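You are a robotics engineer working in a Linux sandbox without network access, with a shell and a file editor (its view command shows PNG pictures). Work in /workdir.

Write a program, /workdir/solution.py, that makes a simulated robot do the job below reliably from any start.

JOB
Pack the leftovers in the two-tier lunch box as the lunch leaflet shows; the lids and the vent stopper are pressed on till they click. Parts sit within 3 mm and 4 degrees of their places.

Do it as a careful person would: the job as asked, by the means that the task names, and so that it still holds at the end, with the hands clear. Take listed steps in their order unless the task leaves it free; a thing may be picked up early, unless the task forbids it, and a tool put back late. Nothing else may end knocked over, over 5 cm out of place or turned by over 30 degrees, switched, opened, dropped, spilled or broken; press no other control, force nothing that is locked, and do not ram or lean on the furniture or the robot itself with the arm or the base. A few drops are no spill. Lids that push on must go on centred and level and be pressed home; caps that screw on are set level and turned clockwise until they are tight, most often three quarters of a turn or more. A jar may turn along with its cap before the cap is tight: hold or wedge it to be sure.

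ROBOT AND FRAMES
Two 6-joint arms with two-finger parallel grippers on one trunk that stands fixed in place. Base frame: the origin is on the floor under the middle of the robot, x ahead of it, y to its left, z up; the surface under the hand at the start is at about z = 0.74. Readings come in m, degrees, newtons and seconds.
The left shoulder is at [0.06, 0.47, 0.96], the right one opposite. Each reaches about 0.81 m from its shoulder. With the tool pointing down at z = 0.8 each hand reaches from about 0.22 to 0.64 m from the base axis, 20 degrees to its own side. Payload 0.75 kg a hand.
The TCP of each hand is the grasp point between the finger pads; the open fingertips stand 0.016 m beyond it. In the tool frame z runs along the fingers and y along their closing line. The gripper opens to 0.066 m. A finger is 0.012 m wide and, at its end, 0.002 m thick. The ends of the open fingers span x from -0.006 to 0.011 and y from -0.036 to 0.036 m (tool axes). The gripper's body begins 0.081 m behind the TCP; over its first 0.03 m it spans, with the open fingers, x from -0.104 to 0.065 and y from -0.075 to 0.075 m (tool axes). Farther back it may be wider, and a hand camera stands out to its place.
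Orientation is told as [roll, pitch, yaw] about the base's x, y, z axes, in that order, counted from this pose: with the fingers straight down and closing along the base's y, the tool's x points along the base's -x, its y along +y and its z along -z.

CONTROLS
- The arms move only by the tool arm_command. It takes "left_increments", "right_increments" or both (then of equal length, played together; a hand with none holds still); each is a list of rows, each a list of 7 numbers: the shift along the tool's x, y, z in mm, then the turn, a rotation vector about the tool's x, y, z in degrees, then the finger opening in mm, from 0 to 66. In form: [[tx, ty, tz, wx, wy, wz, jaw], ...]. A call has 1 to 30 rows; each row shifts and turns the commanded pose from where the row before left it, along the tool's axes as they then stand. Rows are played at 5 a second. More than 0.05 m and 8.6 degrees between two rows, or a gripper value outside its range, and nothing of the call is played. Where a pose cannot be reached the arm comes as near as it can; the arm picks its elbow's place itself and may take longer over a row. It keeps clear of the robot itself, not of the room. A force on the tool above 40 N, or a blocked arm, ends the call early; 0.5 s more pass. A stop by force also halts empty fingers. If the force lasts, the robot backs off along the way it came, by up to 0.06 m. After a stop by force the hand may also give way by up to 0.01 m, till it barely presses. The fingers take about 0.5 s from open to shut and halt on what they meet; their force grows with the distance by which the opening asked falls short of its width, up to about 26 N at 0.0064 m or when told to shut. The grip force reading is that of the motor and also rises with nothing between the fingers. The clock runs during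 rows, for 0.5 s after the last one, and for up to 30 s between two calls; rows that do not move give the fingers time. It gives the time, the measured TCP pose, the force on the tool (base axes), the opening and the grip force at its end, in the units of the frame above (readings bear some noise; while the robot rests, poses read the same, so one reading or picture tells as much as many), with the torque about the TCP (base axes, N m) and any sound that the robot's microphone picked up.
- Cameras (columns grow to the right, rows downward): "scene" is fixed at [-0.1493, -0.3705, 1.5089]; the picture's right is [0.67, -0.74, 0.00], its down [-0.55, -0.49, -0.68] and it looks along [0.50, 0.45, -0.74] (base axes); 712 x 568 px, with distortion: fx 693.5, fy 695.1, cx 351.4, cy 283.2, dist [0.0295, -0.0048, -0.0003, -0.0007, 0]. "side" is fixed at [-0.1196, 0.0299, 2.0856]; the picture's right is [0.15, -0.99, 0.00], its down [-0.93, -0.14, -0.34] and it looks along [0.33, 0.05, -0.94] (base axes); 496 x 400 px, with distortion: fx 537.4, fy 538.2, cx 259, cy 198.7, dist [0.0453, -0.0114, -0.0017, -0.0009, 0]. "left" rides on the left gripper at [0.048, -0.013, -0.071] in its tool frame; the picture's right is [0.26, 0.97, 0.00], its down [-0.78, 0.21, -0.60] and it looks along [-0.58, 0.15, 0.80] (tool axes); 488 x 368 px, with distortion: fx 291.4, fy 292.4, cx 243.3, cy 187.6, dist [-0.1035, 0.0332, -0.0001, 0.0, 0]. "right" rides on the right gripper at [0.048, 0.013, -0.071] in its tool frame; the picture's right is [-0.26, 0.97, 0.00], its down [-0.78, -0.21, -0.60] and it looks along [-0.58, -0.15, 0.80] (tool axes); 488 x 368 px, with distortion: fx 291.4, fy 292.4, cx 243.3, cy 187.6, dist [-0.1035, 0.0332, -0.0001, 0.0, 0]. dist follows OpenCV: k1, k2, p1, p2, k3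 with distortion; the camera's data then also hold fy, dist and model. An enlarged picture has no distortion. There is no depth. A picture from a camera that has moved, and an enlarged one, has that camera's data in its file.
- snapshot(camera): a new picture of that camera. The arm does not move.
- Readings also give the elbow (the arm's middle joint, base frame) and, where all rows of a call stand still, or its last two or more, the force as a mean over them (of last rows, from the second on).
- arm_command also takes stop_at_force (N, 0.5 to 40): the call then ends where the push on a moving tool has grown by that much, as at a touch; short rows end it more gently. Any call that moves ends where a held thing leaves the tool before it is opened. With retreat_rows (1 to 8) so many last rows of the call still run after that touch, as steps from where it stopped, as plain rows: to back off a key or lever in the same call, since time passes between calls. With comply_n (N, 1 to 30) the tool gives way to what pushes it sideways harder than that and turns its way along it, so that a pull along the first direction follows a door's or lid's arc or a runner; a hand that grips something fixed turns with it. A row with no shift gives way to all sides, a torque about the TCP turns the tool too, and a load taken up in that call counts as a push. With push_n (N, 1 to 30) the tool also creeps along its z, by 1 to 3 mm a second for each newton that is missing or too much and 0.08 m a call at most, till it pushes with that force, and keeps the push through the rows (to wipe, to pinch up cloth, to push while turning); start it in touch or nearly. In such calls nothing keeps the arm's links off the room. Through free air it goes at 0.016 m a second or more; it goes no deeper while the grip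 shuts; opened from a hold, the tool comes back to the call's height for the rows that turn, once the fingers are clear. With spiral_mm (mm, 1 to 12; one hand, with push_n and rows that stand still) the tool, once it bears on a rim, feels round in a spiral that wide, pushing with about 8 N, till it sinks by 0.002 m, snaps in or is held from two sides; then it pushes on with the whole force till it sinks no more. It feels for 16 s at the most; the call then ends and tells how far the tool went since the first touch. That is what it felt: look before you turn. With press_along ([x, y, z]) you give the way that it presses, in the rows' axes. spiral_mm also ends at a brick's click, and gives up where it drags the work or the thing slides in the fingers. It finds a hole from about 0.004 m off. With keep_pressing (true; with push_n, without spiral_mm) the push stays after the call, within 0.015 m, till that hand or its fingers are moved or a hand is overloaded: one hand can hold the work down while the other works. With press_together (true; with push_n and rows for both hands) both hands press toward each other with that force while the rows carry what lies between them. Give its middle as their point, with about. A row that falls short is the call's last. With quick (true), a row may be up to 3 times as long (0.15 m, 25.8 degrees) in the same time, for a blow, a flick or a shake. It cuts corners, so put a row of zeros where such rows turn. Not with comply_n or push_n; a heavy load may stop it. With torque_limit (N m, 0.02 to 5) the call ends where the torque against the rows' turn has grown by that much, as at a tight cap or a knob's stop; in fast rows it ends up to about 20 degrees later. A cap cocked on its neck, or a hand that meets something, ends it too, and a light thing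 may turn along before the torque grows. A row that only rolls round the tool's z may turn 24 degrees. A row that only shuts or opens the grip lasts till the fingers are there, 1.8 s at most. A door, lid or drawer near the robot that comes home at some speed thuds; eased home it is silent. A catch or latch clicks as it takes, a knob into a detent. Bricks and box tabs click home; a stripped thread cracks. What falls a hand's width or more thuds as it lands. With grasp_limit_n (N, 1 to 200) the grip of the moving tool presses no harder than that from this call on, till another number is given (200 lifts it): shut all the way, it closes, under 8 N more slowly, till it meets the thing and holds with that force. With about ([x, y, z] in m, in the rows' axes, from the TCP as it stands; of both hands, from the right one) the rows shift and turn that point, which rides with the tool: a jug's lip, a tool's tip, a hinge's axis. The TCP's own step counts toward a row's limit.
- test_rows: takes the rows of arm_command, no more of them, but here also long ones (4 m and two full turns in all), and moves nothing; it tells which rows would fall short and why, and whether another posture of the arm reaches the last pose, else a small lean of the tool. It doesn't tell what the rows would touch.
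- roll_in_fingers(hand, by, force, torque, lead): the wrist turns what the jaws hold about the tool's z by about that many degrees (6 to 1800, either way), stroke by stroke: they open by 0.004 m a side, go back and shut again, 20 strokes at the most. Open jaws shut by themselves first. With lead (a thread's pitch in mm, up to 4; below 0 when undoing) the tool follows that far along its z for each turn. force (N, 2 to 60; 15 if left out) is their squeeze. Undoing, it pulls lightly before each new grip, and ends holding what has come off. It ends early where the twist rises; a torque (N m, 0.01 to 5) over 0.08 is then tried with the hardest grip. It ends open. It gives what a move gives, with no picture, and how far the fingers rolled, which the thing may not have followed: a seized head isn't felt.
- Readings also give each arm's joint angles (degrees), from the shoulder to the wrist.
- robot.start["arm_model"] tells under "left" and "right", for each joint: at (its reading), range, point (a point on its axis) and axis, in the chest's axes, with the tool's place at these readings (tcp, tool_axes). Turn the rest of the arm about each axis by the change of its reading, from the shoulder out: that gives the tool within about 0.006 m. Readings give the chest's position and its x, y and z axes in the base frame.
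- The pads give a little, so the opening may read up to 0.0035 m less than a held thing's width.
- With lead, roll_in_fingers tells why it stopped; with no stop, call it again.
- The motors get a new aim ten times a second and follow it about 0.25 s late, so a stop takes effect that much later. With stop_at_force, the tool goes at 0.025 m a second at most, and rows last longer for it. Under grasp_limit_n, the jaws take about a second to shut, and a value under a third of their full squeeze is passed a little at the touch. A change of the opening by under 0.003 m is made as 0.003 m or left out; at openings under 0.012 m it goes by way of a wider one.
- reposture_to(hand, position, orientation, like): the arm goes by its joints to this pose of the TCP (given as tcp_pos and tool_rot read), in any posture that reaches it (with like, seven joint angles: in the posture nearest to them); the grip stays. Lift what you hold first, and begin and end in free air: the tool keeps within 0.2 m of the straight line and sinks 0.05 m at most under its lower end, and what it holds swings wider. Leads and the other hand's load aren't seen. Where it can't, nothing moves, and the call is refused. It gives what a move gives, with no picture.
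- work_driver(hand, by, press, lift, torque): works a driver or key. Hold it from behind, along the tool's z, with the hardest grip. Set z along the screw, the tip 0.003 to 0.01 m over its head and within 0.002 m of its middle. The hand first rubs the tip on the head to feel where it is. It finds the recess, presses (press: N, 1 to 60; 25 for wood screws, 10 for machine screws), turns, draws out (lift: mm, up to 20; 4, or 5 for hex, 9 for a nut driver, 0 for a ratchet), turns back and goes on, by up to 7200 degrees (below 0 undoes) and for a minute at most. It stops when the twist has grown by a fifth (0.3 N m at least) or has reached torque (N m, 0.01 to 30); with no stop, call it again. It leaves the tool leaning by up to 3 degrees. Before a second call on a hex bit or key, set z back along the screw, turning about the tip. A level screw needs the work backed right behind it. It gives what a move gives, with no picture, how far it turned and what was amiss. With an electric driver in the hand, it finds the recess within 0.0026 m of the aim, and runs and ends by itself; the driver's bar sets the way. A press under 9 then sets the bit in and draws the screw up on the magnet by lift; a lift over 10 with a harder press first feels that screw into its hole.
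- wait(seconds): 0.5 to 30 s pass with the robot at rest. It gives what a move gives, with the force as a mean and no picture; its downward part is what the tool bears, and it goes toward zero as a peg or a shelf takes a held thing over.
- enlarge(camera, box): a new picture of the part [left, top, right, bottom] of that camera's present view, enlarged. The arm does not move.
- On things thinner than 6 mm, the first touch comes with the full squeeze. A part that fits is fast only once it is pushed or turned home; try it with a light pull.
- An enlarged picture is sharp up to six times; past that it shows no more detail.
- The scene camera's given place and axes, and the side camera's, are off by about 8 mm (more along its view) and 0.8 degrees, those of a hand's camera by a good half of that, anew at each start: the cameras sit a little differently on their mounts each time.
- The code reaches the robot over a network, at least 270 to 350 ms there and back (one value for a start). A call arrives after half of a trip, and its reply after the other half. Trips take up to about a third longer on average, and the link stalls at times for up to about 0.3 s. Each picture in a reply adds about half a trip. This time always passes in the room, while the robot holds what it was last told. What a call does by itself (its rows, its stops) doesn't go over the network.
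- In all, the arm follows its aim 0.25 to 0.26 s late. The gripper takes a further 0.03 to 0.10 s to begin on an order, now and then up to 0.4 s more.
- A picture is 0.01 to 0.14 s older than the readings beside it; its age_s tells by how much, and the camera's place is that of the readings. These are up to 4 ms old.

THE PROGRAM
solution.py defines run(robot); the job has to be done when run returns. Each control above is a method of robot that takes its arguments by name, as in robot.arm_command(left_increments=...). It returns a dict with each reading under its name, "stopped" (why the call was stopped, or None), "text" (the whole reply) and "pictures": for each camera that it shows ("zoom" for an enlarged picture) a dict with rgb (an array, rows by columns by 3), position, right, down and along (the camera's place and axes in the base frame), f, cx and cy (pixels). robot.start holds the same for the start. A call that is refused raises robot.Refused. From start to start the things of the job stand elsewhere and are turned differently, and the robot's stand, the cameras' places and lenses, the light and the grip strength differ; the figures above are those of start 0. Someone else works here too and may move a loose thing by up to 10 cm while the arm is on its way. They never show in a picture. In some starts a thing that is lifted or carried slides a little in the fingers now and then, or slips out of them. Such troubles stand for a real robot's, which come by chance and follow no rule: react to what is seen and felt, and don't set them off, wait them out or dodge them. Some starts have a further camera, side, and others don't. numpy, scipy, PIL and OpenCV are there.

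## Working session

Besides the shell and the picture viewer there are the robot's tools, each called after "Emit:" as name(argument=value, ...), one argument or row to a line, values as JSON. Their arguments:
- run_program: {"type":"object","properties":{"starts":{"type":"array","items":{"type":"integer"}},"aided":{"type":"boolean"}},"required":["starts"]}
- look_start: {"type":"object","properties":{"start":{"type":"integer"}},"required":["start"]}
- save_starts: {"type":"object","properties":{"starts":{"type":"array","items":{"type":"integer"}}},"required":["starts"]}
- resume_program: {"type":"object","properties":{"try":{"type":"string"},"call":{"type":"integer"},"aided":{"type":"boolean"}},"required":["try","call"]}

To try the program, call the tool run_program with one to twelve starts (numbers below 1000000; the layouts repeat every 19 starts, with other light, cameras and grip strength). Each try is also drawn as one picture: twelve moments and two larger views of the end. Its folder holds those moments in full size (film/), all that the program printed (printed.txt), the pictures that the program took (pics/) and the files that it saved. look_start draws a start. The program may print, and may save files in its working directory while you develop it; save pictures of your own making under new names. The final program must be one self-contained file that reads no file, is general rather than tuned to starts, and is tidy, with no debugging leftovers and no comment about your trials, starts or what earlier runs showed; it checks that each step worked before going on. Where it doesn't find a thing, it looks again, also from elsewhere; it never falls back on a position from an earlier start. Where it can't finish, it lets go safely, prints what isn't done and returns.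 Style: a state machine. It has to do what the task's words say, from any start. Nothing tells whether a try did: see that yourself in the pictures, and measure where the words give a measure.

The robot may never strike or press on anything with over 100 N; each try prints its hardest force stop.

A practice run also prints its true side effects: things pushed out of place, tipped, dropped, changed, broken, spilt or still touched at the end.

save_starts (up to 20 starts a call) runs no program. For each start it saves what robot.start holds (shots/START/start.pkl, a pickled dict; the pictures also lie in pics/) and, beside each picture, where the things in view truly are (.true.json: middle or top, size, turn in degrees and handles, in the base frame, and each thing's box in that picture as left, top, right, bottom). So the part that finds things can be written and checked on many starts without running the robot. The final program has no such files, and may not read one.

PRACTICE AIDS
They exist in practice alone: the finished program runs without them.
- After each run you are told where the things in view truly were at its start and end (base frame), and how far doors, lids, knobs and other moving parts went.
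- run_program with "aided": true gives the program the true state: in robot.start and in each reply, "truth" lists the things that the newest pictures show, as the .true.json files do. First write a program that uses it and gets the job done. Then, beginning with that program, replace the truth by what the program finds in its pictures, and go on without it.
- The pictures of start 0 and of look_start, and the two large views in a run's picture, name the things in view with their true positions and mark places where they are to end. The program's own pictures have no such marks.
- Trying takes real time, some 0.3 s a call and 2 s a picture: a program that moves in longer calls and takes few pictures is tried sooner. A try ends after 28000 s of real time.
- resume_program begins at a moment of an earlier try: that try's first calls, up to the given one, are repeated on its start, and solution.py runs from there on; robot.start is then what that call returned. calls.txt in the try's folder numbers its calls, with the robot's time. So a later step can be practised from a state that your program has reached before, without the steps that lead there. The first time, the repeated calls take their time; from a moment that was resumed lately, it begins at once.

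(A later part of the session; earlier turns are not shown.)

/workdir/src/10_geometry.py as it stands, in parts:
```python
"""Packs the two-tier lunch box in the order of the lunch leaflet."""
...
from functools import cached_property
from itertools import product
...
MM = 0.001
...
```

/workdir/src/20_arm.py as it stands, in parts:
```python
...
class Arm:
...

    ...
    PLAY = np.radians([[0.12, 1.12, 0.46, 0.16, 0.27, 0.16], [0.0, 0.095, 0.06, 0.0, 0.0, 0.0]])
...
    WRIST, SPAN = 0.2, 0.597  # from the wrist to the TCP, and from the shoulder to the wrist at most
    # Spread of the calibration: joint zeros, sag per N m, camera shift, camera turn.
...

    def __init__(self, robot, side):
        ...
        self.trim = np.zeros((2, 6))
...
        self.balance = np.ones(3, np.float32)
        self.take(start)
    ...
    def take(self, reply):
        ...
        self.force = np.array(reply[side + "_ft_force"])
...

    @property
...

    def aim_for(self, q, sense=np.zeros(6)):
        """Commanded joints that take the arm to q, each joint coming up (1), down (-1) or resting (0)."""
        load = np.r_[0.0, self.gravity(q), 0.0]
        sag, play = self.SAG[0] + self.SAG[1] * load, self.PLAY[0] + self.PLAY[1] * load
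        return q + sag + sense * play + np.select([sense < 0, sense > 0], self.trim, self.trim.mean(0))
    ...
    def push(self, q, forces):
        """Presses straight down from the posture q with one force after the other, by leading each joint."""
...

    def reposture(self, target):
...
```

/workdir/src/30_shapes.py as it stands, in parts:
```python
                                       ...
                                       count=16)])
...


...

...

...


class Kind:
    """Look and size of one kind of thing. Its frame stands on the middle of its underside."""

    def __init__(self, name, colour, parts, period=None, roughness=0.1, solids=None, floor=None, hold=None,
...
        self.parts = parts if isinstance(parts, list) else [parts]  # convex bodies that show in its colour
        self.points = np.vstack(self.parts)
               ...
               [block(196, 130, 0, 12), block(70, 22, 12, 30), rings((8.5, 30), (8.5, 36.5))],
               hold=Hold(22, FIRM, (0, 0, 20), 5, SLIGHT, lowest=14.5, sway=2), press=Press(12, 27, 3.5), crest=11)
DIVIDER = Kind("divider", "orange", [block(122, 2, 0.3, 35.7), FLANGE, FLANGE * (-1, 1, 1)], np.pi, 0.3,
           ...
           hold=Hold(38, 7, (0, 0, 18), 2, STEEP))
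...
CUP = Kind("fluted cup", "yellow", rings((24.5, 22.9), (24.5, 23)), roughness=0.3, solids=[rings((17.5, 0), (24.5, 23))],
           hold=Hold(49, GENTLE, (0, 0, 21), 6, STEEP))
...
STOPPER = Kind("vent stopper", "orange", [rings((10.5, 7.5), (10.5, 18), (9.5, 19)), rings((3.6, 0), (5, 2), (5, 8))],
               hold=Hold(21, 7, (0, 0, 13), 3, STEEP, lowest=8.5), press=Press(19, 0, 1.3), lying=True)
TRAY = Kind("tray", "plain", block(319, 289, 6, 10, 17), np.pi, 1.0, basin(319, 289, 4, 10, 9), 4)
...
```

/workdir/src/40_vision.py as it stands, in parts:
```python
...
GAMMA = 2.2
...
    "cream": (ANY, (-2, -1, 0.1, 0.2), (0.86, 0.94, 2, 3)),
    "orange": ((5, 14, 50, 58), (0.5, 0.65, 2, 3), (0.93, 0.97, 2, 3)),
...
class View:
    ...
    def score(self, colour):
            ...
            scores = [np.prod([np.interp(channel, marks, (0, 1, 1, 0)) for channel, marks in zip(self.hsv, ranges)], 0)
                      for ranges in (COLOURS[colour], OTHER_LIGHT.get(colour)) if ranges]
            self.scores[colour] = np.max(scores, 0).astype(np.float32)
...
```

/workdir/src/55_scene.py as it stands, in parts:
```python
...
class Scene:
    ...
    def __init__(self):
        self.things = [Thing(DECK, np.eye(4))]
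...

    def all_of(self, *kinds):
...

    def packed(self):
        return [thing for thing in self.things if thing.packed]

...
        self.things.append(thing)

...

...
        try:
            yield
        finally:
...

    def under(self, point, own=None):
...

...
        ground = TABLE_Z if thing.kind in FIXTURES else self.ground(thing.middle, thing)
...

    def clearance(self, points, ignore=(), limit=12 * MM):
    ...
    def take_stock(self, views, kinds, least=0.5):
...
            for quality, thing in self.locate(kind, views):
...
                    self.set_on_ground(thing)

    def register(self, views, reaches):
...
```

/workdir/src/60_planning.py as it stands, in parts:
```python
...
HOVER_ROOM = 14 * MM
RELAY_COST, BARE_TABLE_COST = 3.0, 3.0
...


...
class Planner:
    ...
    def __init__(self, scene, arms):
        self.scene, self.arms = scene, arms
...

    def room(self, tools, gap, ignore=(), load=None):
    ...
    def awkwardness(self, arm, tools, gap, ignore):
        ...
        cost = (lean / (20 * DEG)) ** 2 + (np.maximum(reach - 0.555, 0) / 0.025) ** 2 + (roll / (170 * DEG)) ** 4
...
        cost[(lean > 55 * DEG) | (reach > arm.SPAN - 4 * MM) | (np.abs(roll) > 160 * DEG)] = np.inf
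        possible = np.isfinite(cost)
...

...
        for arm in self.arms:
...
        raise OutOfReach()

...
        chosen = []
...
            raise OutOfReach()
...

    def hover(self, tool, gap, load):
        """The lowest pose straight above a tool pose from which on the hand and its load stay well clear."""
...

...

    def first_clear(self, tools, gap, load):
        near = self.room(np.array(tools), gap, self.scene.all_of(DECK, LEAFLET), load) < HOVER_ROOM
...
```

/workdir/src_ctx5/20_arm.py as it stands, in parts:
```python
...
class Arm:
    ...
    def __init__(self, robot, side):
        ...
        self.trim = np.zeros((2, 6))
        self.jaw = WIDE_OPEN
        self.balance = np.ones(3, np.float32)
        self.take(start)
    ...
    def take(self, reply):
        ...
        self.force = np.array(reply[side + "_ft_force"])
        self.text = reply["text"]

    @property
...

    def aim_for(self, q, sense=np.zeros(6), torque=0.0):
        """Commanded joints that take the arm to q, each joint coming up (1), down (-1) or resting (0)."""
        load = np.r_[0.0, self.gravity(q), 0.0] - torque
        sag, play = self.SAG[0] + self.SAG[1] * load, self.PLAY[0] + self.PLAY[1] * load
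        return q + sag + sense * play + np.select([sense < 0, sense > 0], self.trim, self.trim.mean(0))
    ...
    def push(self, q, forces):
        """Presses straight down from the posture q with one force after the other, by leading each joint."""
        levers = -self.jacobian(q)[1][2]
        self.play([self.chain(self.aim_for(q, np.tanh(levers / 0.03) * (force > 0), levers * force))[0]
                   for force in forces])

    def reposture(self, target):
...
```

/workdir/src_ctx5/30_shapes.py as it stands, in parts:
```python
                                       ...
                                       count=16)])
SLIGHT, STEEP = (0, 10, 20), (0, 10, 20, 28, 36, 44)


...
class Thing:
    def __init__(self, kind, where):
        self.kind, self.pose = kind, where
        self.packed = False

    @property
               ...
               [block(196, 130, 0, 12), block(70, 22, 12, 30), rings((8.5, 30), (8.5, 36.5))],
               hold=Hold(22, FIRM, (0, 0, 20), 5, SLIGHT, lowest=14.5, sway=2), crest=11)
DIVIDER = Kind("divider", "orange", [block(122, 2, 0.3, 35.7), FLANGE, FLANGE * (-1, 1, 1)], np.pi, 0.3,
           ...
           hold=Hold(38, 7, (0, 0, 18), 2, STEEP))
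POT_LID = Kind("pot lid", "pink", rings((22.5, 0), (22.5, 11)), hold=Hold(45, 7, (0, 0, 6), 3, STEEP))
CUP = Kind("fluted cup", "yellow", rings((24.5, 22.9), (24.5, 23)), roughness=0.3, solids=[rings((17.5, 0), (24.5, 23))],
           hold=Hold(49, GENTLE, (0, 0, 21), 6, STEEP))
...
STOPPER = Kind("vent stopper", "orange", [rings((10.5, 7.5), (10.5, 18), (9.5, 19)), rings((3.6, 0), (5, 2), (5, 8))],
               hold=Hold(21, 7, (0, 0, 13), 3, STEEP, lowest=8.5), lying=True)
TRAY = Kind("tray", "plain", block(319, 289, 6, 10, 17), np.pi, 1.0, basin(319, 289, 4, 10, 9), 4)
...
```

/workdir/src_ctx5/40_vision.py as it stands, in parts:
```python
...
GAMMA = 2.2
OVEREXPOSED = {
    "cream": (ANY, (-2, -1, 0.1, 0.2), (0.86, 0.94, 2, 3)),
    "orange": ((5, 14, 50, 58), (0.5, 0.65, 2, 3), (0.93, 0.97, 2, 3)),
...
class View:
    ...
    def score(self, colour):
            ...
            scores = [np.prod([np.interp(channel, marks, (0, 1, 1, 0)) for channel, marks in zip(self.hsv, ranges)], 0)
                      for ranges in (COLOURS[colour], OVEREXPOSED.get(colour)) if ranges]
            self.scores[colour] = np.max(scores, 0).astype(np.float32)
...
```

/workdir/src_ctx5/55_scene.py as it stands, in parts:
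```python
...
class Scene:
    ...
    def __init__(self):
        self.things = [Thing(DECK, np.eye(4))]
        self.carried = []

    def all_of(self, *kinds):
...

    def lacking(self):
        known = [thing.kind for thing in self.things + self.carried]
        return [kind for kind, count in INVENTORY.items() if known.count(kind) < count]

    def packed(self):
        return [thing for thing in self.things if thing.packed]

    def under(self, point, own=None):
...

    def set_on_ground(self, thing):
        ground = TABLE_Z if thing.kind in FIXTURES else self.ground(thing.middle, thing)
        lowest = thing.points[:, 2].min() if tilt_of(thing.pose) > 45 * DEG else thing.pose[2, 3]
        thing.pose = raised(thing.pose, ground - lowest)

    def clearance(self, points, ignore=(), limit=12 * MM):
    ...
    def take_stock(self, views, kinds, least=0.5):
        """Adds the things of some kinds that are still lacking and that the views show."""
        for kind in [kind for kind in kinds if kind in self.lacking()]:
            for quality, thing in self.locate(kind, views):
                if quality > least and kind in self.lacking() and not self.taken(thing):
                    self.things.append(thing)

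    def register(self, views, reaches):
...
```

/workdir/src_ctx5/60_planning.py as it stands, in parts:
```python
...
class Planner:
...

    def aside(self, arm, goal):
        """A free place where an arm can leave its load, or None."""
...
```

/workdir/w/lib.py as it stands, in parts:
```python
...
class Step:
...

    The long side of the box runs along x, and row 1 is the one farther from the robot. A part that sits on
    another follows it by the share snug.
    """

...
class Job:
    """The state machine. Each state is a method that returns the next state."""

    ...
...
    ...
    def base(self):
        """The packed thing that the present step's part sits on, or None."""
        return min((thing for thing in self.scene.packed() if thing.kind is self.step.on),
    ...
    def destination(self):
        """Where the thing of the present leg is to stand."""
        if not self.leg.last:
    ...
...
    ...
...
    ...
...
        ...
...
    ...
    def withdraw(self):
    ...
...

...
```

```bash
cd /workdir && cp -r src src_ctx5 && python3 - <<'EOF'
import re
def sub(path, old, new, count=1):
    s=open(path).read(); assert s.count(old)>=1, (path, old[:60]); open(path,'w').write(s.replace(old,new,count))
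A='src/20_arm.py'
sub(A,'''    WRIST, SPAN =''','''    STIFFNESS = np.array([3.0, 3.1, 6.5, 1.2, 1.5, 1.0]) / DEG  # N m per radian by which a joint is led
    WRIST, SPAN =''')
sub(A,'''        self.jaw = WIDE_OPEN
''','''        self.jaw, self.clicked = WIDE_OPEN, False
''')
sub(A,'''        self.text = reply["text"]
''','''        self.clicked |= any(sound in str(reply.get("heard")) for sound in ("snap", "click"))
''')
sub(A,'''    def aim_for(self, q, sense=np.zeros(6), torque=0.0):''','''    def aim_for(self, q, sense=np.zeros(6)):''')
sub(A,'''        load = np.r_[0.0, self.gravity(q), 0.0] - torque
''','''        load = np.r_[0.0, self.gravity(q), 0.0]
''')
sub(A,'''        levers = -self.jacobian(q)[1][2]
        self.play([self.chain(self.aim_for(q, np.tanh(levers / 0.03) * (force > 0), levers * force))[0]
                   for force in forces])
''','''        lead = -self.jacobian(q)[1][2] / self.STIFFNESS
        self.play([self.chain(self.aim_for(q) + lead * force)[0] for force in forces])
''')
S='src/30_shapes.py'
sub(S,'''SLIGHT, STEEP = (0, 10, 20), (0, 10, 20, 28, 36, 44)
''','''SLIGHT, MODERATE, STEEP = (0, 10, 20), (0, 10, 20, 28), (0, 10, 20, 28, 36, 44)
''')
sub(S,'''class Kind:
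''','''class Press:
    """How a part is pressed home: the fingertips, gap apart, bear on its top. It stands proud till it clicks."""

    def __init__(self, top, gap, proud):
        self.gap, self.proud, self.grips = gap * MM, proud * MM, []
        for pitch in (4, -4, 12, -12, 20, -20):
            rotation = tool_rotation(0.0, pitch * DEG)
            corner = TIP - (5 * MM * np.sign(rotation[2, 0]), 0, 0)
            self.grips.append(pose(top * MM * UP - rotation @ corner, rotation))


class Kind:
''')
sub(S,'''                 lying=False, crest=-1):
        self.name, self.colour, self.hold = name, colour, hold
''','''                 press=None, lying=False, crest=-1):
        self.name, self.colour, self.hold, self.press = name, colour, hold, press
''')
sub(S,'''        self.packed = False
''','''        self.packed = self.covered = False
''')
sub(S,'''lowest=14.5, sway=2), crest=11)''','''lowest=14.5, sway=2), press=Press(12, 27, 3.5), crest=11)''')
sub(S,'''POT_LID = Kind("pot lid", "pink", rings((22.5, 0), (22.5, 11)), hold=Hold(45, 7, (0, 0, 6), 3, STEEP))
''','''POT_LID = Kind("pot lid", "pink", rings((22.5, 0), (22.5, 11)), hold=Hold(45, 7, (0, 0, 6), 3, MODERATE),
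               press=Press(11, 0, 1.4))
SEALED_POT = Kind("closed pot", "pink", rings((22.5, 16.6), (22.5, 27.6)), hold=Hold(45, 7, (0, 0, 22.6), 3, STEEP),
                  solids=[*POT.bodies, rings((22.5, 16.6), (22.5, 27.6))])
''')
sub(S,'''STEEP, lowest=8.5), lying=True)''','''STEEP, lowest=8.5), press=Press(19, 0, 1.3), lying=True)''')
V='src/40_vision.py'
sub(V,'''OVEREXPOSED = {
''','''# Further ranges for colours that glare or lie in the hand's shade.
OTHER_LIGHT = {
    "sauce": ((28, 33, 60, 70), (0.45, 0.55, 2, 3), (0.08, 0.15, 0.55, 0.65)),
''')
sub(V,'OVEREXPOSED.get','OTHER_LIGHT.get')
C='src/55_scene.py'
sub(C,'''        self.carried = []
''','''        self.missing = [kind for kind, count in INVENTORY.items() for _ in range(count)]
''')
sub(C,'''    def lacking(self):
        known = [thing.kind for thing in self.things + self.carried]
        return [kind for kind, count in INVENTORY.items() if known.count(kind) < count]

    def packed(self):
        return [thing for thing in self.things if thing.packed]
''','''    def packed(self):
        return [thing for thing in self.things if thing.packed]

    def add_find(self, thing):
        self.missing.remove(thing.kind)
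        self.things.append(thing)

    def move_packed(self, change):
        for thing in self.packed():
            thing.pose = change @ thing.pose

    @contextmanager
    def without(self, things):
        self.things[:] = [thing for thing in self.things if thing not in things]
        try:
            yield
        finally:
            self.things.extend(things)
''')
sub(C,'''    def set_on_ground(self, thing):
        ground = TABLE_Z if thing.kind in FIXTURES else self.ground(thing.middle, thing)
        lowest = thing.points[:, 2].min() if tilt_of(thing.pose) > 45 * DEG else thing.pose[2, 3]
        thing.pose = raised(thing.pose, ground - lowest)
''','''    def set_on_ground(self, thing, within=np.inf):
        ground = TABLE_Z if thing.kind in FIXTURES else self.ground(thing.middle, thing)
        height = thing.points[:, 2].min() - ground
        if height < within:
            thing.pose = raised(thing.pose, -height)
''')
sub(C,'''        """Adds the things of some kinds that are still lacking and that the views show."""
        for kind in [kind for kind in kinds if kind in self.lacking()]:
            for quality, thing in self.locate(kind, views):
                if quality > least and kind in self.lacking() and not self.taken(thing):
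                    self.things.append(thing)
''','''        """Adds the things of some kinds that are missing and that the views show."""
        for kind in [kind for kind in dict.fromkeys(kinds) if kind in self.missing]:
            for quality, thing in self.locate(kind, views):
                if quality > least and kind in self.missing and not self.taken(thing):
                    self.add_find(thing)
                    self.set_on_ground(thing)
''')
sub('src/10_geometry.py','from functools','from contextlib import contextmanager\nfrom functools')
P='src/60_planning.py'
sub(P,'''RELAY_COST, BARE_TABLE_COST = 3.0, 3.0
''','''RELAY_COST, BARE_TABLE_COST = 3.0, 3.0
SIGHT = np.array([0.0, -0.27, 1.0])  # a line of sight, in the camera's axes, that passes well clear of the fingers
''')
sub(P,'''        self.scene, self.arms = scene, arms
''','''        self.scene, self.arms = scene, arms
        # After a setback the costs are shaken by whim, so that another grip or view gets its turn.
        self.whim, self.dice = 0.0, np.random.default_rng(0)
''')
sub(P,'''        cost[(lean > 55''','''        cost += self.whim * self.dice.random(cost.shape)
        cost[(lean > 55''')
s=open(P).read()
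i=s.index('    def aside('); j=s.index('    def hover(')
s=s[:i]+'''    def touch(self, thing):
        """The best arm to press a thing home, and the tool's pose in the thing's frame."""
        kind, choices = thing.kind, []
        grips = (np.array(kind.twins)[None] @ np.array(kind.press.grips)[:, None]).reshape(-1, 4, 4)
        for arm in self.arms:
            costs = self.awkwardness(arm, thing.pose @ grips, kind.press.gap, self.scene.all_of(kind))
            choices += [(cost, arm, grip) for cost, grip in zip(costs, grips) if cost < np.inf]
        for _, arm, grip in sorted(choices, key=lambda choice: choice[0]):
            if arm.reaches(thing.pose @ grip, kind.press.gap):
                return arm, grip
        raise OutOfReach()

    def vantages(self, point, distance, count):
        """The nearer arm, and tool poses in which its camera looks down on a point from different sides."""
        arm = min(self.arms, key=lambda arm: norm(arm.shoulder - point))
        tools = np.array([pose(rotation=tool_rotation(yaw * DEG, pitch * DEG))
                          for yaw in range(-180, 180, 15) for pitch in range(-30, 25, 6)])
        cameras = tools @ arm.mount
        sights = cameras[:, :3, :3] @ SIGHT / norm(SIGHT)
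        tools[:, :3, 3] = point - distance * sights - cameras[:, :3, 3]
        costs = self.awkwardness(arm, tools, WIDE_OPEN, ()) + (np.arccos(-sights[:, 2]) / (15 * DEG)) ** 2 / count ** 2
        chosen = []
        for tool in tools[costs.argsort()[:np.isfinite(costs).sum()]]:
            apart = all(abs(wrap(yaw_of(tool) - yaw_of(other))) > 70 * DEG for other in chosen)
            if len(chosen) < count and apart and arm.reaches(tool, WIDE_OPEN):
                chosen.append(tool)
        if not chosen:
            raise OutOfReach()
        return arm, chosen

'''+s[j:]
s=s.replace('''    def first_clear(''','''    def afar(self, tool, load):
        """A pose well back from a tool pose, for a first view of the place."""
        tools = np.array([backed(tool, 110 * MM), backed(tool, 70 * MM), raised(tool, 60 * MM)])
        return tools[np.minimum(self.room(tools, WIDE_OPEN, load=load), 9 * MM).argmax()]

    def first_clear(''')
open(P,'w').write(s)
EOF
cat > src/70_eyes.py <<'EOF'


# ---------------------------------------------------------------- looking from close by

WHOLE, ROUND_SIGHT = (0.0, 0.0, 1.0, 1.0), (0.25, 0.03, 0.75, 0.53)  # parts of a hand camera's picture


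class Eyes:
    """Takes series of pictures with a hand camera, and keeps the scene and the arm's calibration true to them."""

    def __init__(self, robot, scene):
        self.robot, self.scene = robot, scene
        self.arm, self.views, self.beliefs = None, [], []

    def picture(self, arm, part=WHOLE):
        height, width = self.robot.start["pictures"][arm.side]["rgb"].shape[:2]
        box = np.multiply(part, (width, height, width, height)).round().astype(int).tolist()
        return self.robot.enlarge(camera=arm.side, box=box)["pictures"]["zoom"]

    def begin(self, arm, doubts, error=None):
        """Starts a series in one posture of the arm, whose error may be known. Some things may be off by a doubt."""
        arm.error = arm.expected = arm.surveyed if error is None else error
        arm.spread = arm.LOCAL_SPREAD * (1.0 if error is None else 0.4)
        self.arm, self.views = arm, []
        packed = [thing for thing in self.scene.packed() if thing not in doubts]
        self.beliefs = [Belief([thing], doubts.get(thing, leeway(0.7, 0.3, 0.7)))
                        for thing in self.scene.things if thing not in packed and thing.kind not in FIXTURES]
        if packed:
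            self.beliefs.append(Belief(packed, leeway(1.5, 0.1, 0.7)))

    def look(self, part=WHOLE):
        view = View(self.arm, self.picture(self.arm, part), self.scene.things)
        view.hide_fingers()
        if self.arm.load:
            self.fit_load(view)
        self.views.append(view)
        things = [thing for belief in self.beliefs for thing in belief.expected if not thing.covered]
        for reach in (14, 7, 4, 3):
            sightings = [Sighting(view, thing, reach) for view in self.views for thing in things]
            things = list(dict.fromkeys(s.thing for s in sightings if s.visible))
            clear = [s for s in sightings if s.visible > 8 and len(s.points) > 0.4 * s.visible]
            adjust(clear, self.beliefs, [self.arm], max(1.0, reach / 3), 2)

    def fit_load(self, view):
        """Finds how the thing in the fingers sits, and hides it in the view. Returns the agreement."""
        arm, thing = view.arm, view.arm.load
        tool, sway = arm.true_tool(view.q), thing.kind.hold.sway
        thing.pose = tool @ arm.held
        spread = np.r_[1.2 * MM, 0.4 * MM, 2.5 * MM, sway, sway, DEG if thing.kind.period else 0.0]
        view.things = ()
        result = fit(thing, [view], spread, (20, 10, 5, 4), tool @ pose(TIP / 2))
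        view.things = self.scene.things
        arm.held = inverse(tool) @ thing.pose
        for body in thing.kind.bodies:
            local = apply(inverse(view.camera) @ thing.pose, body)
            view.cover(view.pixels(np.c_[local[:, :2], np.maximum(local[:, 2], 0.01)]), 3)
        return result

    def misses(self, thing):
        """Whether the newest view shows that a thing is not where it should be, or that it fits better close by."""
        view = self.views[-1]
        quality, seen = agreement([Sighting(view, thing, 3)])
        if seen < 0.15 or quality > 0.85:
            return False
        if quality < 0.4:
            return True
        foot = np.r_[thing.middle[:2], thing.points[:, 2].min()]
        with self.scene.without([thing]):
            rivals = self.scene.locate(thing.kind, [view], foot, 60 * MM)
        return any(other > quality + 0.15 and norm((rival.middle - thing.middle)[:2]) > 6 * MM for other, rival in rivals)
EOF
cat > src/80_job.py <<'EOF'


# ---------------------------------------------------------------- the job

class Step:
    """One part of the leaflet: a kind of thing and its place in mm, on the box's topmost tier or on its lid.

    The long side of the box runs along x, and row 1 is the one farther from the robot. A part that sits on
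    another follows it by the share snug.
    """

    def __init__(self, kind, x, row, z, yaw=0, on=None, snug=0.0):
        self.kind, self.x, self.row, self.z, self.yaw = kind, x * MM, row, z * MM, yaw * DEG
        self.on, self.snug = on, snug


ROWS, ROW_OFFSET = (1, -1), 31 * MM
STEPS = [
    Step(DIVIDER, 0, 0, 4, 90),
    *(Step(CHICKEN, -51, row, 4) for row in ROWS),
    *(Step(SPINACH, -51, row, 26, on=CHICKEN, snug=0.5) for row in ROWS),
    *(Step(RICE, 51, row, 4) for row in ROWS),
    Step(UPPER_TIER, 0, 0, 48),
    Step(DIVIDER, 0, 0, 10, 90),
    *(Step(POT, -51, row, 10) for row in ROWS),
    *(step for row in ROWS for step in (Step(POT_LID, -51, row, 26.6, on=POT, snug=1.0),
                                        Step(SEALED_POT, -51, row, 10))),
    *(Step(CUP, 51, row, 10) for row in ROWS),
    *(Step(PLUM, 51, row, 11.2, on=CUP, snug=0.5) for row in ROWS),
    Step(BOX_LID, 0, 0, 45),
    Step(STOPPER, 0, 0, 29),
]
COVERS = (UPPER_TIER, BOX_LID)
GUIDED = (DIVIDER, STOPPER, *COVERS)  # parts that their seats hold in place

# Tool poses from which the table is surveyed: x, y, z, yaw and pitch.
OUTLOOKS = {
    "right": [(0.38, -0.26, 1.06, 0, 20), (0.33, -0.12, 1.06, 0, 15), (0.30, -0.04, 0.98, 90, 10),
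              (0.30, -0.08, 0.92, 30, 5), (0.38, -0.08, 0.97, -90, 10), (0.46, -0.20, 1.02, -165, 15),
              (0.46, -0.20, 0.96, -10, 5)],
    "left": [(0.33, 0.08, 1.04, -60, 15), (0.30, 0.03, 0.97, -90, 10), (0.34, 0.04, 0.92, -60, 0),
             (0.34, 0.20, 1.06, 0, 15), (0.45, 0.20, 1.02, -165, 15), (0.38, 0.42, 1.06, 0, 20),
             (0.38, 0.26, 0.97, 90, 10), (0.42, 0.52, 0.96, -60, 10)],
}
PATIENCE = 10  # setbacks that one step may have
NUDGES = MM * np.array([(0, 0, 0), (0, 0, 0), (0, 1.3, 0), (0, -1.3, 0), (1.3, 0, 0), (-1.3, 0, 0)])
HARDEST_PUSH = 33.0


def tool_pose(x, y, z, yaw, pitch):
    return pose((x, y, z), tool_rotation(yaw * DEG, pitch * DEG))


def parking(arm):
    return tool_pose(0.30, 0.42 * arm.outward, 1.0, -35 * arm.outward, 5)


class Job:
    """The state machine. Each state is a method that returns the next state."""

    def __init__(self, robot):
        self.robot, self.scene = robot, Scene()
        self.arms = [Arm(robot, "right"), Arm(robot, "left")]
        self.planner, self.eyes = Planner(self.scene, self.arms), Eyes(robot, self.scene)
        self.todo, self.doubtful = list(STEPS), []
        self.box, self.far_row = None, 1  # the topmost tier or lid, and the side of its far row
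        self.arm, self.thing, self.leg = self.arms[0], None, None
        self.previewed = self.origin = self.last_seen = None
        self.setbacks = self.corrections = self.jams = 0

    def run(self):
        state = self.survey
        while state:
            try:
                state = state()
            except (Interrupted, OutOfReach, self.robot.Refused):
                state = self.setback(self.recover)

    def setback(self, remedy):
        """Counts a setback. When patience is at an end, only what puts the load down is still tried."""
        self.setbacks += 1
        self.planner.whim = 0.5 * (self.setbacks - 1)
        if self.setbacks > PATIENCE + 5:
            return self.report
        if self.setbacks > PATIENCE + 3 and self.arm.load:
            return self.let_go
        if self.setbacks > PATIENCE and remedy != self.recover:
            return self.put_back if self.arm.load else self.finish
        return remedy

    # -- places

    @property
    def step(self):
        return self.todo[0]

    @property
    def clicked(self):
        return any(arm.clicked for arm in self.arms)

    def nominal_goal(self):
        step = self.step
        proud = step.kind.press.proud if step.kind.press and not self.clicked else 0.0
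        return self.box.pose @ flat_pose(step.x, step.row * self.far_row * ROW_OFFSET, step.z + proud, step.yaw)

    def base(self):
        """The packed thing that the present step's part sits on, or None."""
        return min((thing for thing in self.scene.packed() if thing.kind is self.step.on),
                   key=lambda thing: norm((thing.pose - self.nominal_goal())[:2, 3]), default=None)

    def goal(self):
        goal, base = self.nominal_goal(), self.base()
        return shifted(goal, self.step.snug * (base.pose - goal)[:3, 3] * (1, 1, 0)) if base else goal

    def destination(self):
        """Where the thing of the present leg is to stand."""
        if not self.leg.last:
            return self.leg.place
        return self.goal() @ pose(NUDGES[self.jams]) @ self.leg.place

    def over_destination(self):
        return self.planner.hover(self.destination() @ inverse(self.arm.held), self.arm.gap, self.arm.load_points)

    def in_place(self, shift, yaw):
        """Whether the present step's thing stands upright within so many mm and degrees of its goal."""
        off, period = inverse(self.goal()) @ self.thing.pose, self.thing.kind.period
        turned = abs(wrap(yaw_of(off), period)) if period else 0.0
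        return norm(off[:2, 3]) < shift * MM and turned < yaw * DEG and tilt_of(off) < 20 * DEG

    # -- moves

    def travel(self, arm, target):
        for other in self.arms:
            if other is not arm and norm((other.tool - parking(other))[:3, 3]) > 60 * MM:
                self.arm = other
                other.follow(self.planner.way(other, parking(other)))
        self.arm = arm
        arm.follow(self.planner.way(arm, target))

    def close_in(self, arm, target, thing):
        """Looks from afar, then from the pose that target gives; tells whether a thing is where it should be."""
        self.travel(arm, self.planner.afar(target(), arm.load_points))
        self.eyes.look()
        if thing and self.eyes.misses(thing):
            return False
        arm.move(target())
        self.eyes.look()
        return not (thing and self.eyes.misses(thing))

    def lower(self, tool, entry):
        """Brings the tool down by stages from the height entry to just over a pose; tells whether the way was free."""
        arm, near = self.arm, 3 * MM
        entry = max(entry, near)
        arm.move(raised(tool, entry), step=10 * MM)
        arm.settle(raised(tool, entry), 0.5 * MM)
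        for height in [*np.linspace(entry, near, int((entry + 8 * MM) / (11 * MM)) + 1)[1:], 0.7 * MM]:
            if height < near:
                arm.settle(raised(tool, near), 0.6 * MM, 3)
            arm.move(raised(tool, height), step=6 * MM)
            if (arm.tool - tool)[2, 3] > height + 3.2 * MM:
                return False
        return True

    def withdraw(self):
        """Takes the fingers away from what they touched, up to where they can open wide."""
        self.arm.move(self.planner.stand_off(self.arm.tool), step=9 * MM)
        self.arm.fingers(WIDE_OPEN, 1, grasp_limit_n=FIRM)

    def tour(self, arm, shift=(0, 0, 0)):
        """Views of the table from all outlooks of an arm, and their pictures."""
        self.arm, views, pictures = arm, [], []
        arm.error = arm.surveyed
        for outlook in OUTLOOKS[arm.side]:
            arm.move(shifted(tool_pose(*outlook), shift), step=45 * MM)
            pictures.append(self.eyes.picture(arm))
            views.append(View(arm, pictures[-1], self.scene.things))
        arm.move(parking(arm), step=45 * MM)
        return views, pictures

    def look_round(self, kind, middle, levels):
        """Looks at a place from three sides; returns the clearest unknown thing of a kind near it, or None."""
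        arm, tools = self.planner.vantages(np.r_[middle[:2], max(levels)], 0.24 + kind.size[0] / 2, 3)
        self.eyes.begin(arm, {})
        for tool in tools:
            self.travel(arm, tool)
            self.eyes.look()
        finds = [find for level in levels
                 for find in self.scene.locate(kind, self.eyes.views, np.r_[middle[:2], level], 0.16, 8)]
        quality, thing = max(finds, key=lambda find: find[0], default=(0.0, None))
        return thing if quality > 0.55 else None

    def lose(self, thing):
        """Gives up the known place of a thing."""
        if thing in self.scene.things:
            self.scene.things.remove(thing)
        self.scene.missing.append(thing.kind)
        self.last_seen = thing.middle
        return self.setback(self.search)

    # -- states: finding

    def survey(self):
        """Calibrates both arms and finds the things."""
        for self.arm in self.arms:
            self.arm.reposture(raised(parking(self.arm), 0.1))
        views = []
        for arm in self.arms:
            own, pictures = self.tour(arm)
            arm.balance = white_balance(pictures)
            calibrate_mount(arm, pictures)
            views += own
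        for view in views:
            view.hide_fingers()
        rough_calibration(views)
        self.scene.take_stock(views, DISTINCT, 0.3)
        self.scene.register(views, (20, 12, 8, 4))
        self.scene.take_stock(views, INVENTORY)
        self.scene.register(views, (5, 3, 3))
        for arm in self.arms:
            arm.surveyed = arm.error
        return self.sweep if self.scene.missing else self.choose

    def sweep(self):
        """Looks over the whole table again, from other places, for what is missing."""
        angle, views = 2.4 * self.setbacks, []
        for arm in self.arms:
            self.travel(arm, parking(arm))
            views += self.tour(arm, (0.03 * np.cos(angle), 0.04 * np.sin(angle), 0.03))[0]
        for view in views:
            view.hide_fingers()
        self.scene.take_stock(views, self.scene.missing)
        return self.choose

    def search(self):
        """Looks round the place where the present step's thing was last."""
        levels = [TABLE_MIDDLE[2]]
        if norm((self.last_seen - self.box.middle)[:2]) < 0.16:
            levels.append(self.goal()[2, 3])
        thing = self.look_round(self.step.kind, self.last_seen, levels)
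        if thing:
            self.scene.add_find(thing)
            self.scene.set_on_ground(thing, 7 * MM)
            thing.inspected = True
        return self.choose

    def find_box(self):
        """Looks round the place where the box was."""
        box = self.box
        with self.scene.without(self.scene.packed()):
            found = self.look_round(box.kind, box.middle, [box.pose[2, 3]])
        if found is None:
            return self.setback(self.find_box)
        yaw = yaw_of(box.pose) + wrap(yaw_of(found.pose) - yaw_of(box.pose), np.pi)
        self.scene.move_packed(flat_pose(*found.pose[:2, 3], box.pose[2, 3], yaw) @ inverse(box.pose))
        return self.choose

    def claim_box(self):
        """Takes the lower tier as the box, with the chicken's end toward the nearer shoulder."""
        if LOWER_TIER in self.scene.missing:
            return self.setback(self.sweep)
        self.box = self.scene.all_of(LOWER_TIER)[0]
        self.box.packed = True
        nearest = min((arm.shoulder - self.box.middle for arm in self.arms), key=norm)
        if self.box.pose[:3, 0] @ nearest > 0:
            self.box.pose = self.box.pose @ flat_pose(0, 0, 0, np.pi)
        self.far_row = -np.sign(self.box.pose[:3, 1] @ nearest)
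        return self.choose

    # -- states: packing

    def choose(self):
        if not self.todo or self.setbacks > PATIENCE:
            return self.finish
        if self.box is None:
            return self.claim_box
        kind = self.step.kind
        loose = [thing for thing in self.scene.all_of(kind) if not thing.packed]
        if not loose:
            return self.setback(self.sweep)
        self.thing = min(loose, key=lambda thing: norm(thing.middle - self.goal()[:3, 3]))
        if kind is STOPPER and not self.thing.inspected:  # from afar it looks the same standing and lying
            return self.lose(self.thing)
        if self.in_place(6, 10):
            return self.press if kind.press and not self.clicked else self.check
        return self.plan

    def plan(self):
        bed = [self.base()] if self.step.on is CUP else []
        self.leg, self.jams = self.planner.plan(self.thing, self.goal(), bed), 0
        if self.leg is None:
            return self.lose(self.thing)
        if not self.leg.last:
            return self.approach
        self.leg.place = inverse(self.goal()) @ self.leg.place
        return self.preview

    def preview(self):
        """Looks at the goal with the empty hand, in the posture in which the thing will be brought."""
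        arm, grip, base = self.leg.arm, self.leg.grip, self.base()
        bulk = apply(inverse(grip), self.thing.kind.bulk)
        self.eyes.begin(arm, {thing: leeway(1.5, 0.3, 1) for thing in (self.thing, base) if thing})
        if not self.close_in(arm, lambda: self.planner.hover(self.destination() @ grip, WIDE_OPEN, bulk),
                             None if self.in_place(20, 20) and self.step.kind in COVERS else self.box):
            return self.setback(self.find_box)
        self.previewed = arm.error, self.box.pose
        return self.approach

    def approach(self):
        leg, thing = self.leg, self.thing
        self.eyes.begin(leg.arm, {thing: leeway(4, 0.7, 5)})
        found = self.close_in(leg.arm, lambda: self.planner.stand_off(thing.pose @ leg.twin @ leg.grip), thing)
        return self.grasp if found else self.lose(thing)

    def grasp(self):
        arm, thing, hold = self.arm, self.thing, self.thing.kind.hold
        self.origin = thing.pose @ self.leg.twin
        tool = self.origin @ self.leg.grip
        arm.fingers(self.leg.opening, 1)
        arm.move(backed(tool, 22 * MM), step=15 * MM)
        arm.settle(backed(tool, 22 * MM), 1.2 * MM, 3)
        arm.move(tool, step=8 * MM)
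        if arm.settle(tool, 0.7 * MM, 4) > 3.5 * MM:
            self.withdraw()
            return self.lose(thing)
        self.scene.things.remove(thing)
        arm.load, arm.held = thing, inverse(self.leg.grip)
        arm.fingers(0.0, 2, grasp_limit_n=hold.squeeze)
        if arm.holding:  # the fingers centre it along their closing line only
            arm.held = shifted(arm.held, (inverse(arm.tool) @ self.origin - arm.held)[:3, 3] * (1, 0, 1))
            arm.move(self.planner.hover(arm.tool, hold.width, arm.load_points), step=12 * MM)
        return self.carry if arm.holding else self.dropped

    def carry(self):
        arm, error = self.arm, None
        if self.leg.last:
            error, box_pose = self.previewed
            self.scene.move_packed(box_pose @ inverse(self.box.pose))
        self.eyes.begin(arm, {}, error)
        watched = self.box if self.leg.last and self.step.kind not in COVERS else None
        found = self.close_in(arm, self.over_destination, watched)
        if not arm.holding:
            return self.dropped
        return self.set_down if found else self.setback(self.put_back)

    def set_down(self):
        tool = self.destination() @ inverse(self.arm.held)
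        free = self.lower(tool, (self.over_destination() - tool)[2, 3] - 9 * MM)
        if free or not self.leg.last:
            return self.release
        self.arm.move(self.over_destination(), step=10 * MM)
        self.jams += 1
        return self.carry if self.jams < len(NUDGES) else self.setback(self.put_back)

    def release(self):
        arm, thing = self.arm, self.thing
        thing.pose = self.goal() if self.leg.last else self.leg.place
        self.scene.things.append(thing)
        arm.load = None
        arm.fingers(max(release_opening(thing.kind.hold), arm.gap + RELEASE), 2)
        self.withdraw()
        return self.choose

    def press(self):
        """Presses a lid or the stopper harder and harder till it clicks."""
        thing, press = self.thing, self.thing.kind.press
        arm, grip = self.planner.touch(thing)
        self.eyes.begin(arm, {thing: leeway(3, 1, 2)})
        if not self.close_in(arm, lambda: self.planner.stand_off(thing.pose @ grip), thing):
            return self.lose(thing)
        if not self.in_place(5, 4):
            return self.setback(self.plan)
        tool = thing.pose @ grip
        arm.fingers(press.gap, 1)
        seated = self.lower(tool, 12 * MM)
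        for force in range(8, 48, 4) if seated else ():
            clicked = self.clicked
            arm.push(arm.joints_for(raised(tool, (arm.tool - tool)[2, 3]), arm.q), [force - 2, force, force])
            if clicked or arm.force[2] > HARDEST_PUSH:
                arm.push(arm.q, [force * 2 / 3, force / 3, 0])
                break
        self.withdraw()
        if not self.clicked:
            return self.setback(self.press if seated and self.setbacks % 2 == 0 else self.plan)
        thing.pose = raised(thing.pose, (self.goal() - thing.pose)[2, 3])
        return self.tick_off if thing.kind is POT_LID else self.check

    def check(self):
        """Measures from above where the part has come to sit, and has it set again if it is off."""
        thing, kind = self.thing, self.thing.kind
        arm, (tool,) = self.planner.vantages(self.box.pose[:3, 3] + 30 * MM * UP, 0.29, 1)
        contents = [other for other in self.scene.packed() if other is not self.box and not other.covered]
        self.eyes.begin(arm, {**{other: leeway(2, 0.3, 2) for other in contents if kind not in COVERS},
                              thing: leeway(4, 0.3, 5)})
        self.travel(arm, tool)
        self.eyes.look()
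        self.eyes.look(ROUND_SIGHT)
        if kind not in COVERS and self.eyes.misses(self.box):
            return self.setback(self.find_box)
        if self.eyes.misses(thing):
            return self.lose(thing)
        if self.in_place(3.0 if kind in GUIDED else 1.7 + 0.3 * self.corrections, 2.7 + 0.25 * self.corrections):
            return self.tick_off
        self.corrections += 1
        if self.corrections < 5 and not self.clicked:
            return self.plan
        if not self.clicked:
            self.doubtful.append(kind)
        return self.tick_off

    def tick_off(self):
        thing, base, scene = self.thing, self.base(), self.scene
        thing.pose = raised(thing.pose, (self.goal() - thing.pose)[2, 3])
        if thing.kind is POT_LID:
            scene.things[:] = [other for other in scene.things if other not in (thing, base)]
            scene.things.append(Thing(SEALED_POT, raised(thing.pose, (base.pose - thing.pose)[2, 3])))
        elif thing.kind in COVERS:
            scene.things[:] = [other for other in scene.things if not other.packed or other.kind.floor]
            for tier in scene.packed():
                tier.covered = True
            yaw = yaw_of(self.box.pose) + wrap(yaw_of(thing.pose) - yaw_of(self.box.pose), np.pi)
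            self.box, thing.pose = thing, flat_pose(*thing.pose[:3, 3], yaw)
        thing.packed = True
        self.todo.pop(0)
        self.setbacks = self.corrections = self.planner.whim = 0
        for arm in self.arms:
            arm.clicked = False
        return self.choose

    # -- states: trouble and the end

    def recover(self):
        """Frees the arm after a move that was cut short."""
        arm = self.arm
        arm.regain(25 * MM)
        if arm.load:
            return self.put_back if arm.holding else self.dropped
        self.withdraw()
        return self.choose if any(arm.surveyed.any() for arm in self.arms) else self.survey

    def dropped(self):
        arm, thing = self.arm, self.thing
        thing.pose, arm.load = arm.tool @ arm.held, None
        arm.fingers(self.leg.opening, 1)
        self.withdraw()
        return self.lose(thing)

    def put_back(self):
        self.leg.place, self.leg.last = self.origin, False
        return self.carry

    def let_go(self):
        """Lowers the load straight down till it rests on something, and opens the hand."""
        arm = self.arm
        arm.command, height = arm.read, apply(arm.tool, arm.load_points)[:, 2].min() - TABLE_Z
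        with suppress(Interrupted):
            arm.play([raised(arm.read, -depth) for depth in np.arange(0, height, 4 * MM)], stop_at_force=8)
        arm.command, arm.load = arm.read, None
        arm.fingers(min(WIDE_OPEN, arm.gap + 10 * MM))
        arm.regain(80 * MM)
        return self.finish

    def finish(self):
        for arm in self.arms:
            self.travel(arm, parking(arm))
        return self.report

    def report(self):
        if self.todo:
            print("Not done:", ", ".join(step.kind.name for step in self.todo))
        if self.doubtful:
            print("Perhaps out of place:", ", ".join(kind.name for kind in self.doubtful))
        if not self.todo and not self.doubtful:
            print("The lunch box is packed.")


def run(robot):
    Job(robot).run()
EOF
sed -i 's/from contextlib import contextmanager/from contextlib import contextmanager, suppress/' src/10_geometry.py
sed -i 's/self.packed = self.covered = False/self.packed = self.covered = self.inspected = False/' src/30_shapes.py
./build.sh && cat w/t15.py w/data.py
```

```text
from boot import *
import time
def survey_views(run):
    st,arms,P=pictures(run); V=[]
    for s in ('right','left'):
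        a=arms[s]; pp=[p for p in P if p[0]==s and p[3].get('box')==[0,0,488,368]][:len(OUTLOOKS[s])]
        a.balance=white_balance([p[1] for p in pp]); a.take(pp[-1][2]); ok=calibrate_mount(a,[p[1] for p in pp])
        if not ok: print('MOUNT FAILED',s)
        for _,j,rep,k,i in pp: a.take(rep); v=View(a,j); v.hide_fingers(); V.append(v)
    return st,arms,V
if __name__=='__main__':
  for run in sys.argv[1:]:
    t0=time.time()
    st,arms,V=survey_views(run) if '013' not in run else views_of(run); rough_calibration(V); sc=Scene(); T=truth_things(st['truth'])
    for v in V: v.things=sc.things
    sc.take_stock(V,DISTINCT,0.3); sc.register(V,(20,12,8,4))
    sc.take_stock(V,INVENTORY); sc.register(V,(5,3,3))
    P=[(t,min([u for u in T if u.kind is t.kind],key=lambda u:norm((t.pose-u.pose)[:2,3]))) for t in sc.things if any(u.kind is t.kind for u in T)]
    P=[p for p in P if norm((p[0].pose-p[1].pose)[:2,3])<.03]
    a=np.array([p[0].pose[:2,3]@(1,1j) for p in P]); b=np.array([p[1].pose[:2,3]@(1,1j) for p in P])
    k=np.polyfit(a,b,1); res=np.abs(np.polyval(k,a)-b)*1e3
    print(run[5:],'%.0fs'%(time.time()-t0),[k.name for k in sc.lacking()],'scale %.4f abs %.1f'%(abs(k[0]),np.abs(a-b).max()*1e3),' '.join('%s%.1f'%(p[0].kind.name[:3],r) for p,r in zip(P,res) if r>1),len(P),
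      '| q',' '.join('%s%.2f%s'%(t.kind.name[:3],q,'L'*int(tilt_of(t.pose)>1)) for t in sc.things[1:] for q in [fit(t,V,leeway(.01),(3,))[0]] if q<.72 or tilt_of(t.pose)>1),'| leaf',[(np.round(t.pose[:2,3],2).tolist(),round(yaw_of(t.pose)/DEG)) for t in sc.all_of(LEAFLET)])
    pickle.dump(([(t.kind.name,t.pose) for t in sc.things],{s:a.error for s,a in arms.items()},[v.jitter for v in V]),open(run+'/scene.pkl','wb'))
import sys,pickle,json,glob,os; sys.path.insert(0,'/workdir/w')
from lib import *
from plot import *
np.set_printoptions(precision=2,suppress=True,linewidth=220)
class R:
    def test_rows(s,**k): return {"text":"ok"}
def pictures(run):
    """start, arms, list of (side, picture dict, reply, kwargs, call index)"""
    st,log=pickle.load(open(run+'/log.pkl','rb')); r=R(); r.start=st; arms={s:Arm(r,s) for s in('left','right')}
    files=[f for f in sorted(glob.glob(run+'/pics/*.png'),key=lambda f:int(os.path.basename(f).split('_')[0])) if not os.path.basename(f).startswith('000')]; out=[]; last=st; n=0
    for i,(name,k,rep,p) in enumerate(log):
        if 'left_tcp_pos' in rep: last=rep
        if p:
            f=files[n]; n+=1; j=json.load(open(f[:-3]+'json')); j['rgb']=cv2.imread(f)[:,:,::-1].copy(); j['file']=f; j['truth']=rep.get('truth'); out.append((k['camera'],j,last,k,i))
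    return st,arms,out
KN={'lower lunch box tier':LOWER_TIER,'upper lunch box tier':UPPER_TIER,'divider':DIVIDER,'leftover chicken piece':CHICKEN,'leftover spinach clump':SPINACH,'rice ball':RICE,'sauce pot':POT,'fluted cup':CUP,'small plum':PLUM}
def truth_things(tr):
    return [Thing(KN[t['name']],flat_pose(*t['centre'][:2],t['foot_top_z'][0],t['yaw']*DEG+(np.pi/2 if t['name']=='divider' else 0))) for t in tr if t['name'] in KN and not t['tilt']]
def views_of(run,full=True,mount=True):
    st,arms,P=pictures(run); V=[]
    for s,a in arms.items():
        pp=[p for p in P if p[0]==s and (not full or p[3].get('box')==[0,0,488,368])]
        if pp: a.balance=white_balance([p[1] for p in pp[:8]])
        if pp and mount: a.take(pp[5][2]); a.fs=calibrate_mount(a,[p[1] for p in pp[:6]])
        for _,j,rep,k,i in pp: a.take(rep); v=View(a,j); v.hide_fingers(); v.file=j['file']; v.truth=j['truth']; v.index=i; V.append(v)
    return st,arms,V
def draw(v,things,scale=1.0,sight=(),hid=True):
    im=(v.rgb[:,:,::-1]**.8*255).astype(np.uint8).copy()
    if hid: im[v.hidden>0]//=2; im[v.hidden>0,0]+=50
    im=cv2.resize(im,None,fx=scale,fy=scale,interpolation=cv2.INTER_CUBIC)
    for t in things:
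        for p in outline(v,t.kind,t.pose)[1]:
            if abs(p).max()<2000: cv2.circle(im,tuple(int(round(x)) for x in ((p+.5)*scale-.5)*8),int(8*.9),(0,0,255),-1,cv2.LINE_AA,3)
    for s in sight:
        if s.view is v and len(s.points):
            px=v.project(apply(s.thing.pose,s.points)); e=px+s.normals*(s.offsets-(px*s.normals).sum(1))[:,None]
            for p in e: cv2.circle(im,tuple(int(round(x)) for x in ((p+.5)*scale-.5)*8),int(8*.7),(255,0,0),-1,cv2.LINE_AA,3)
    return im
```

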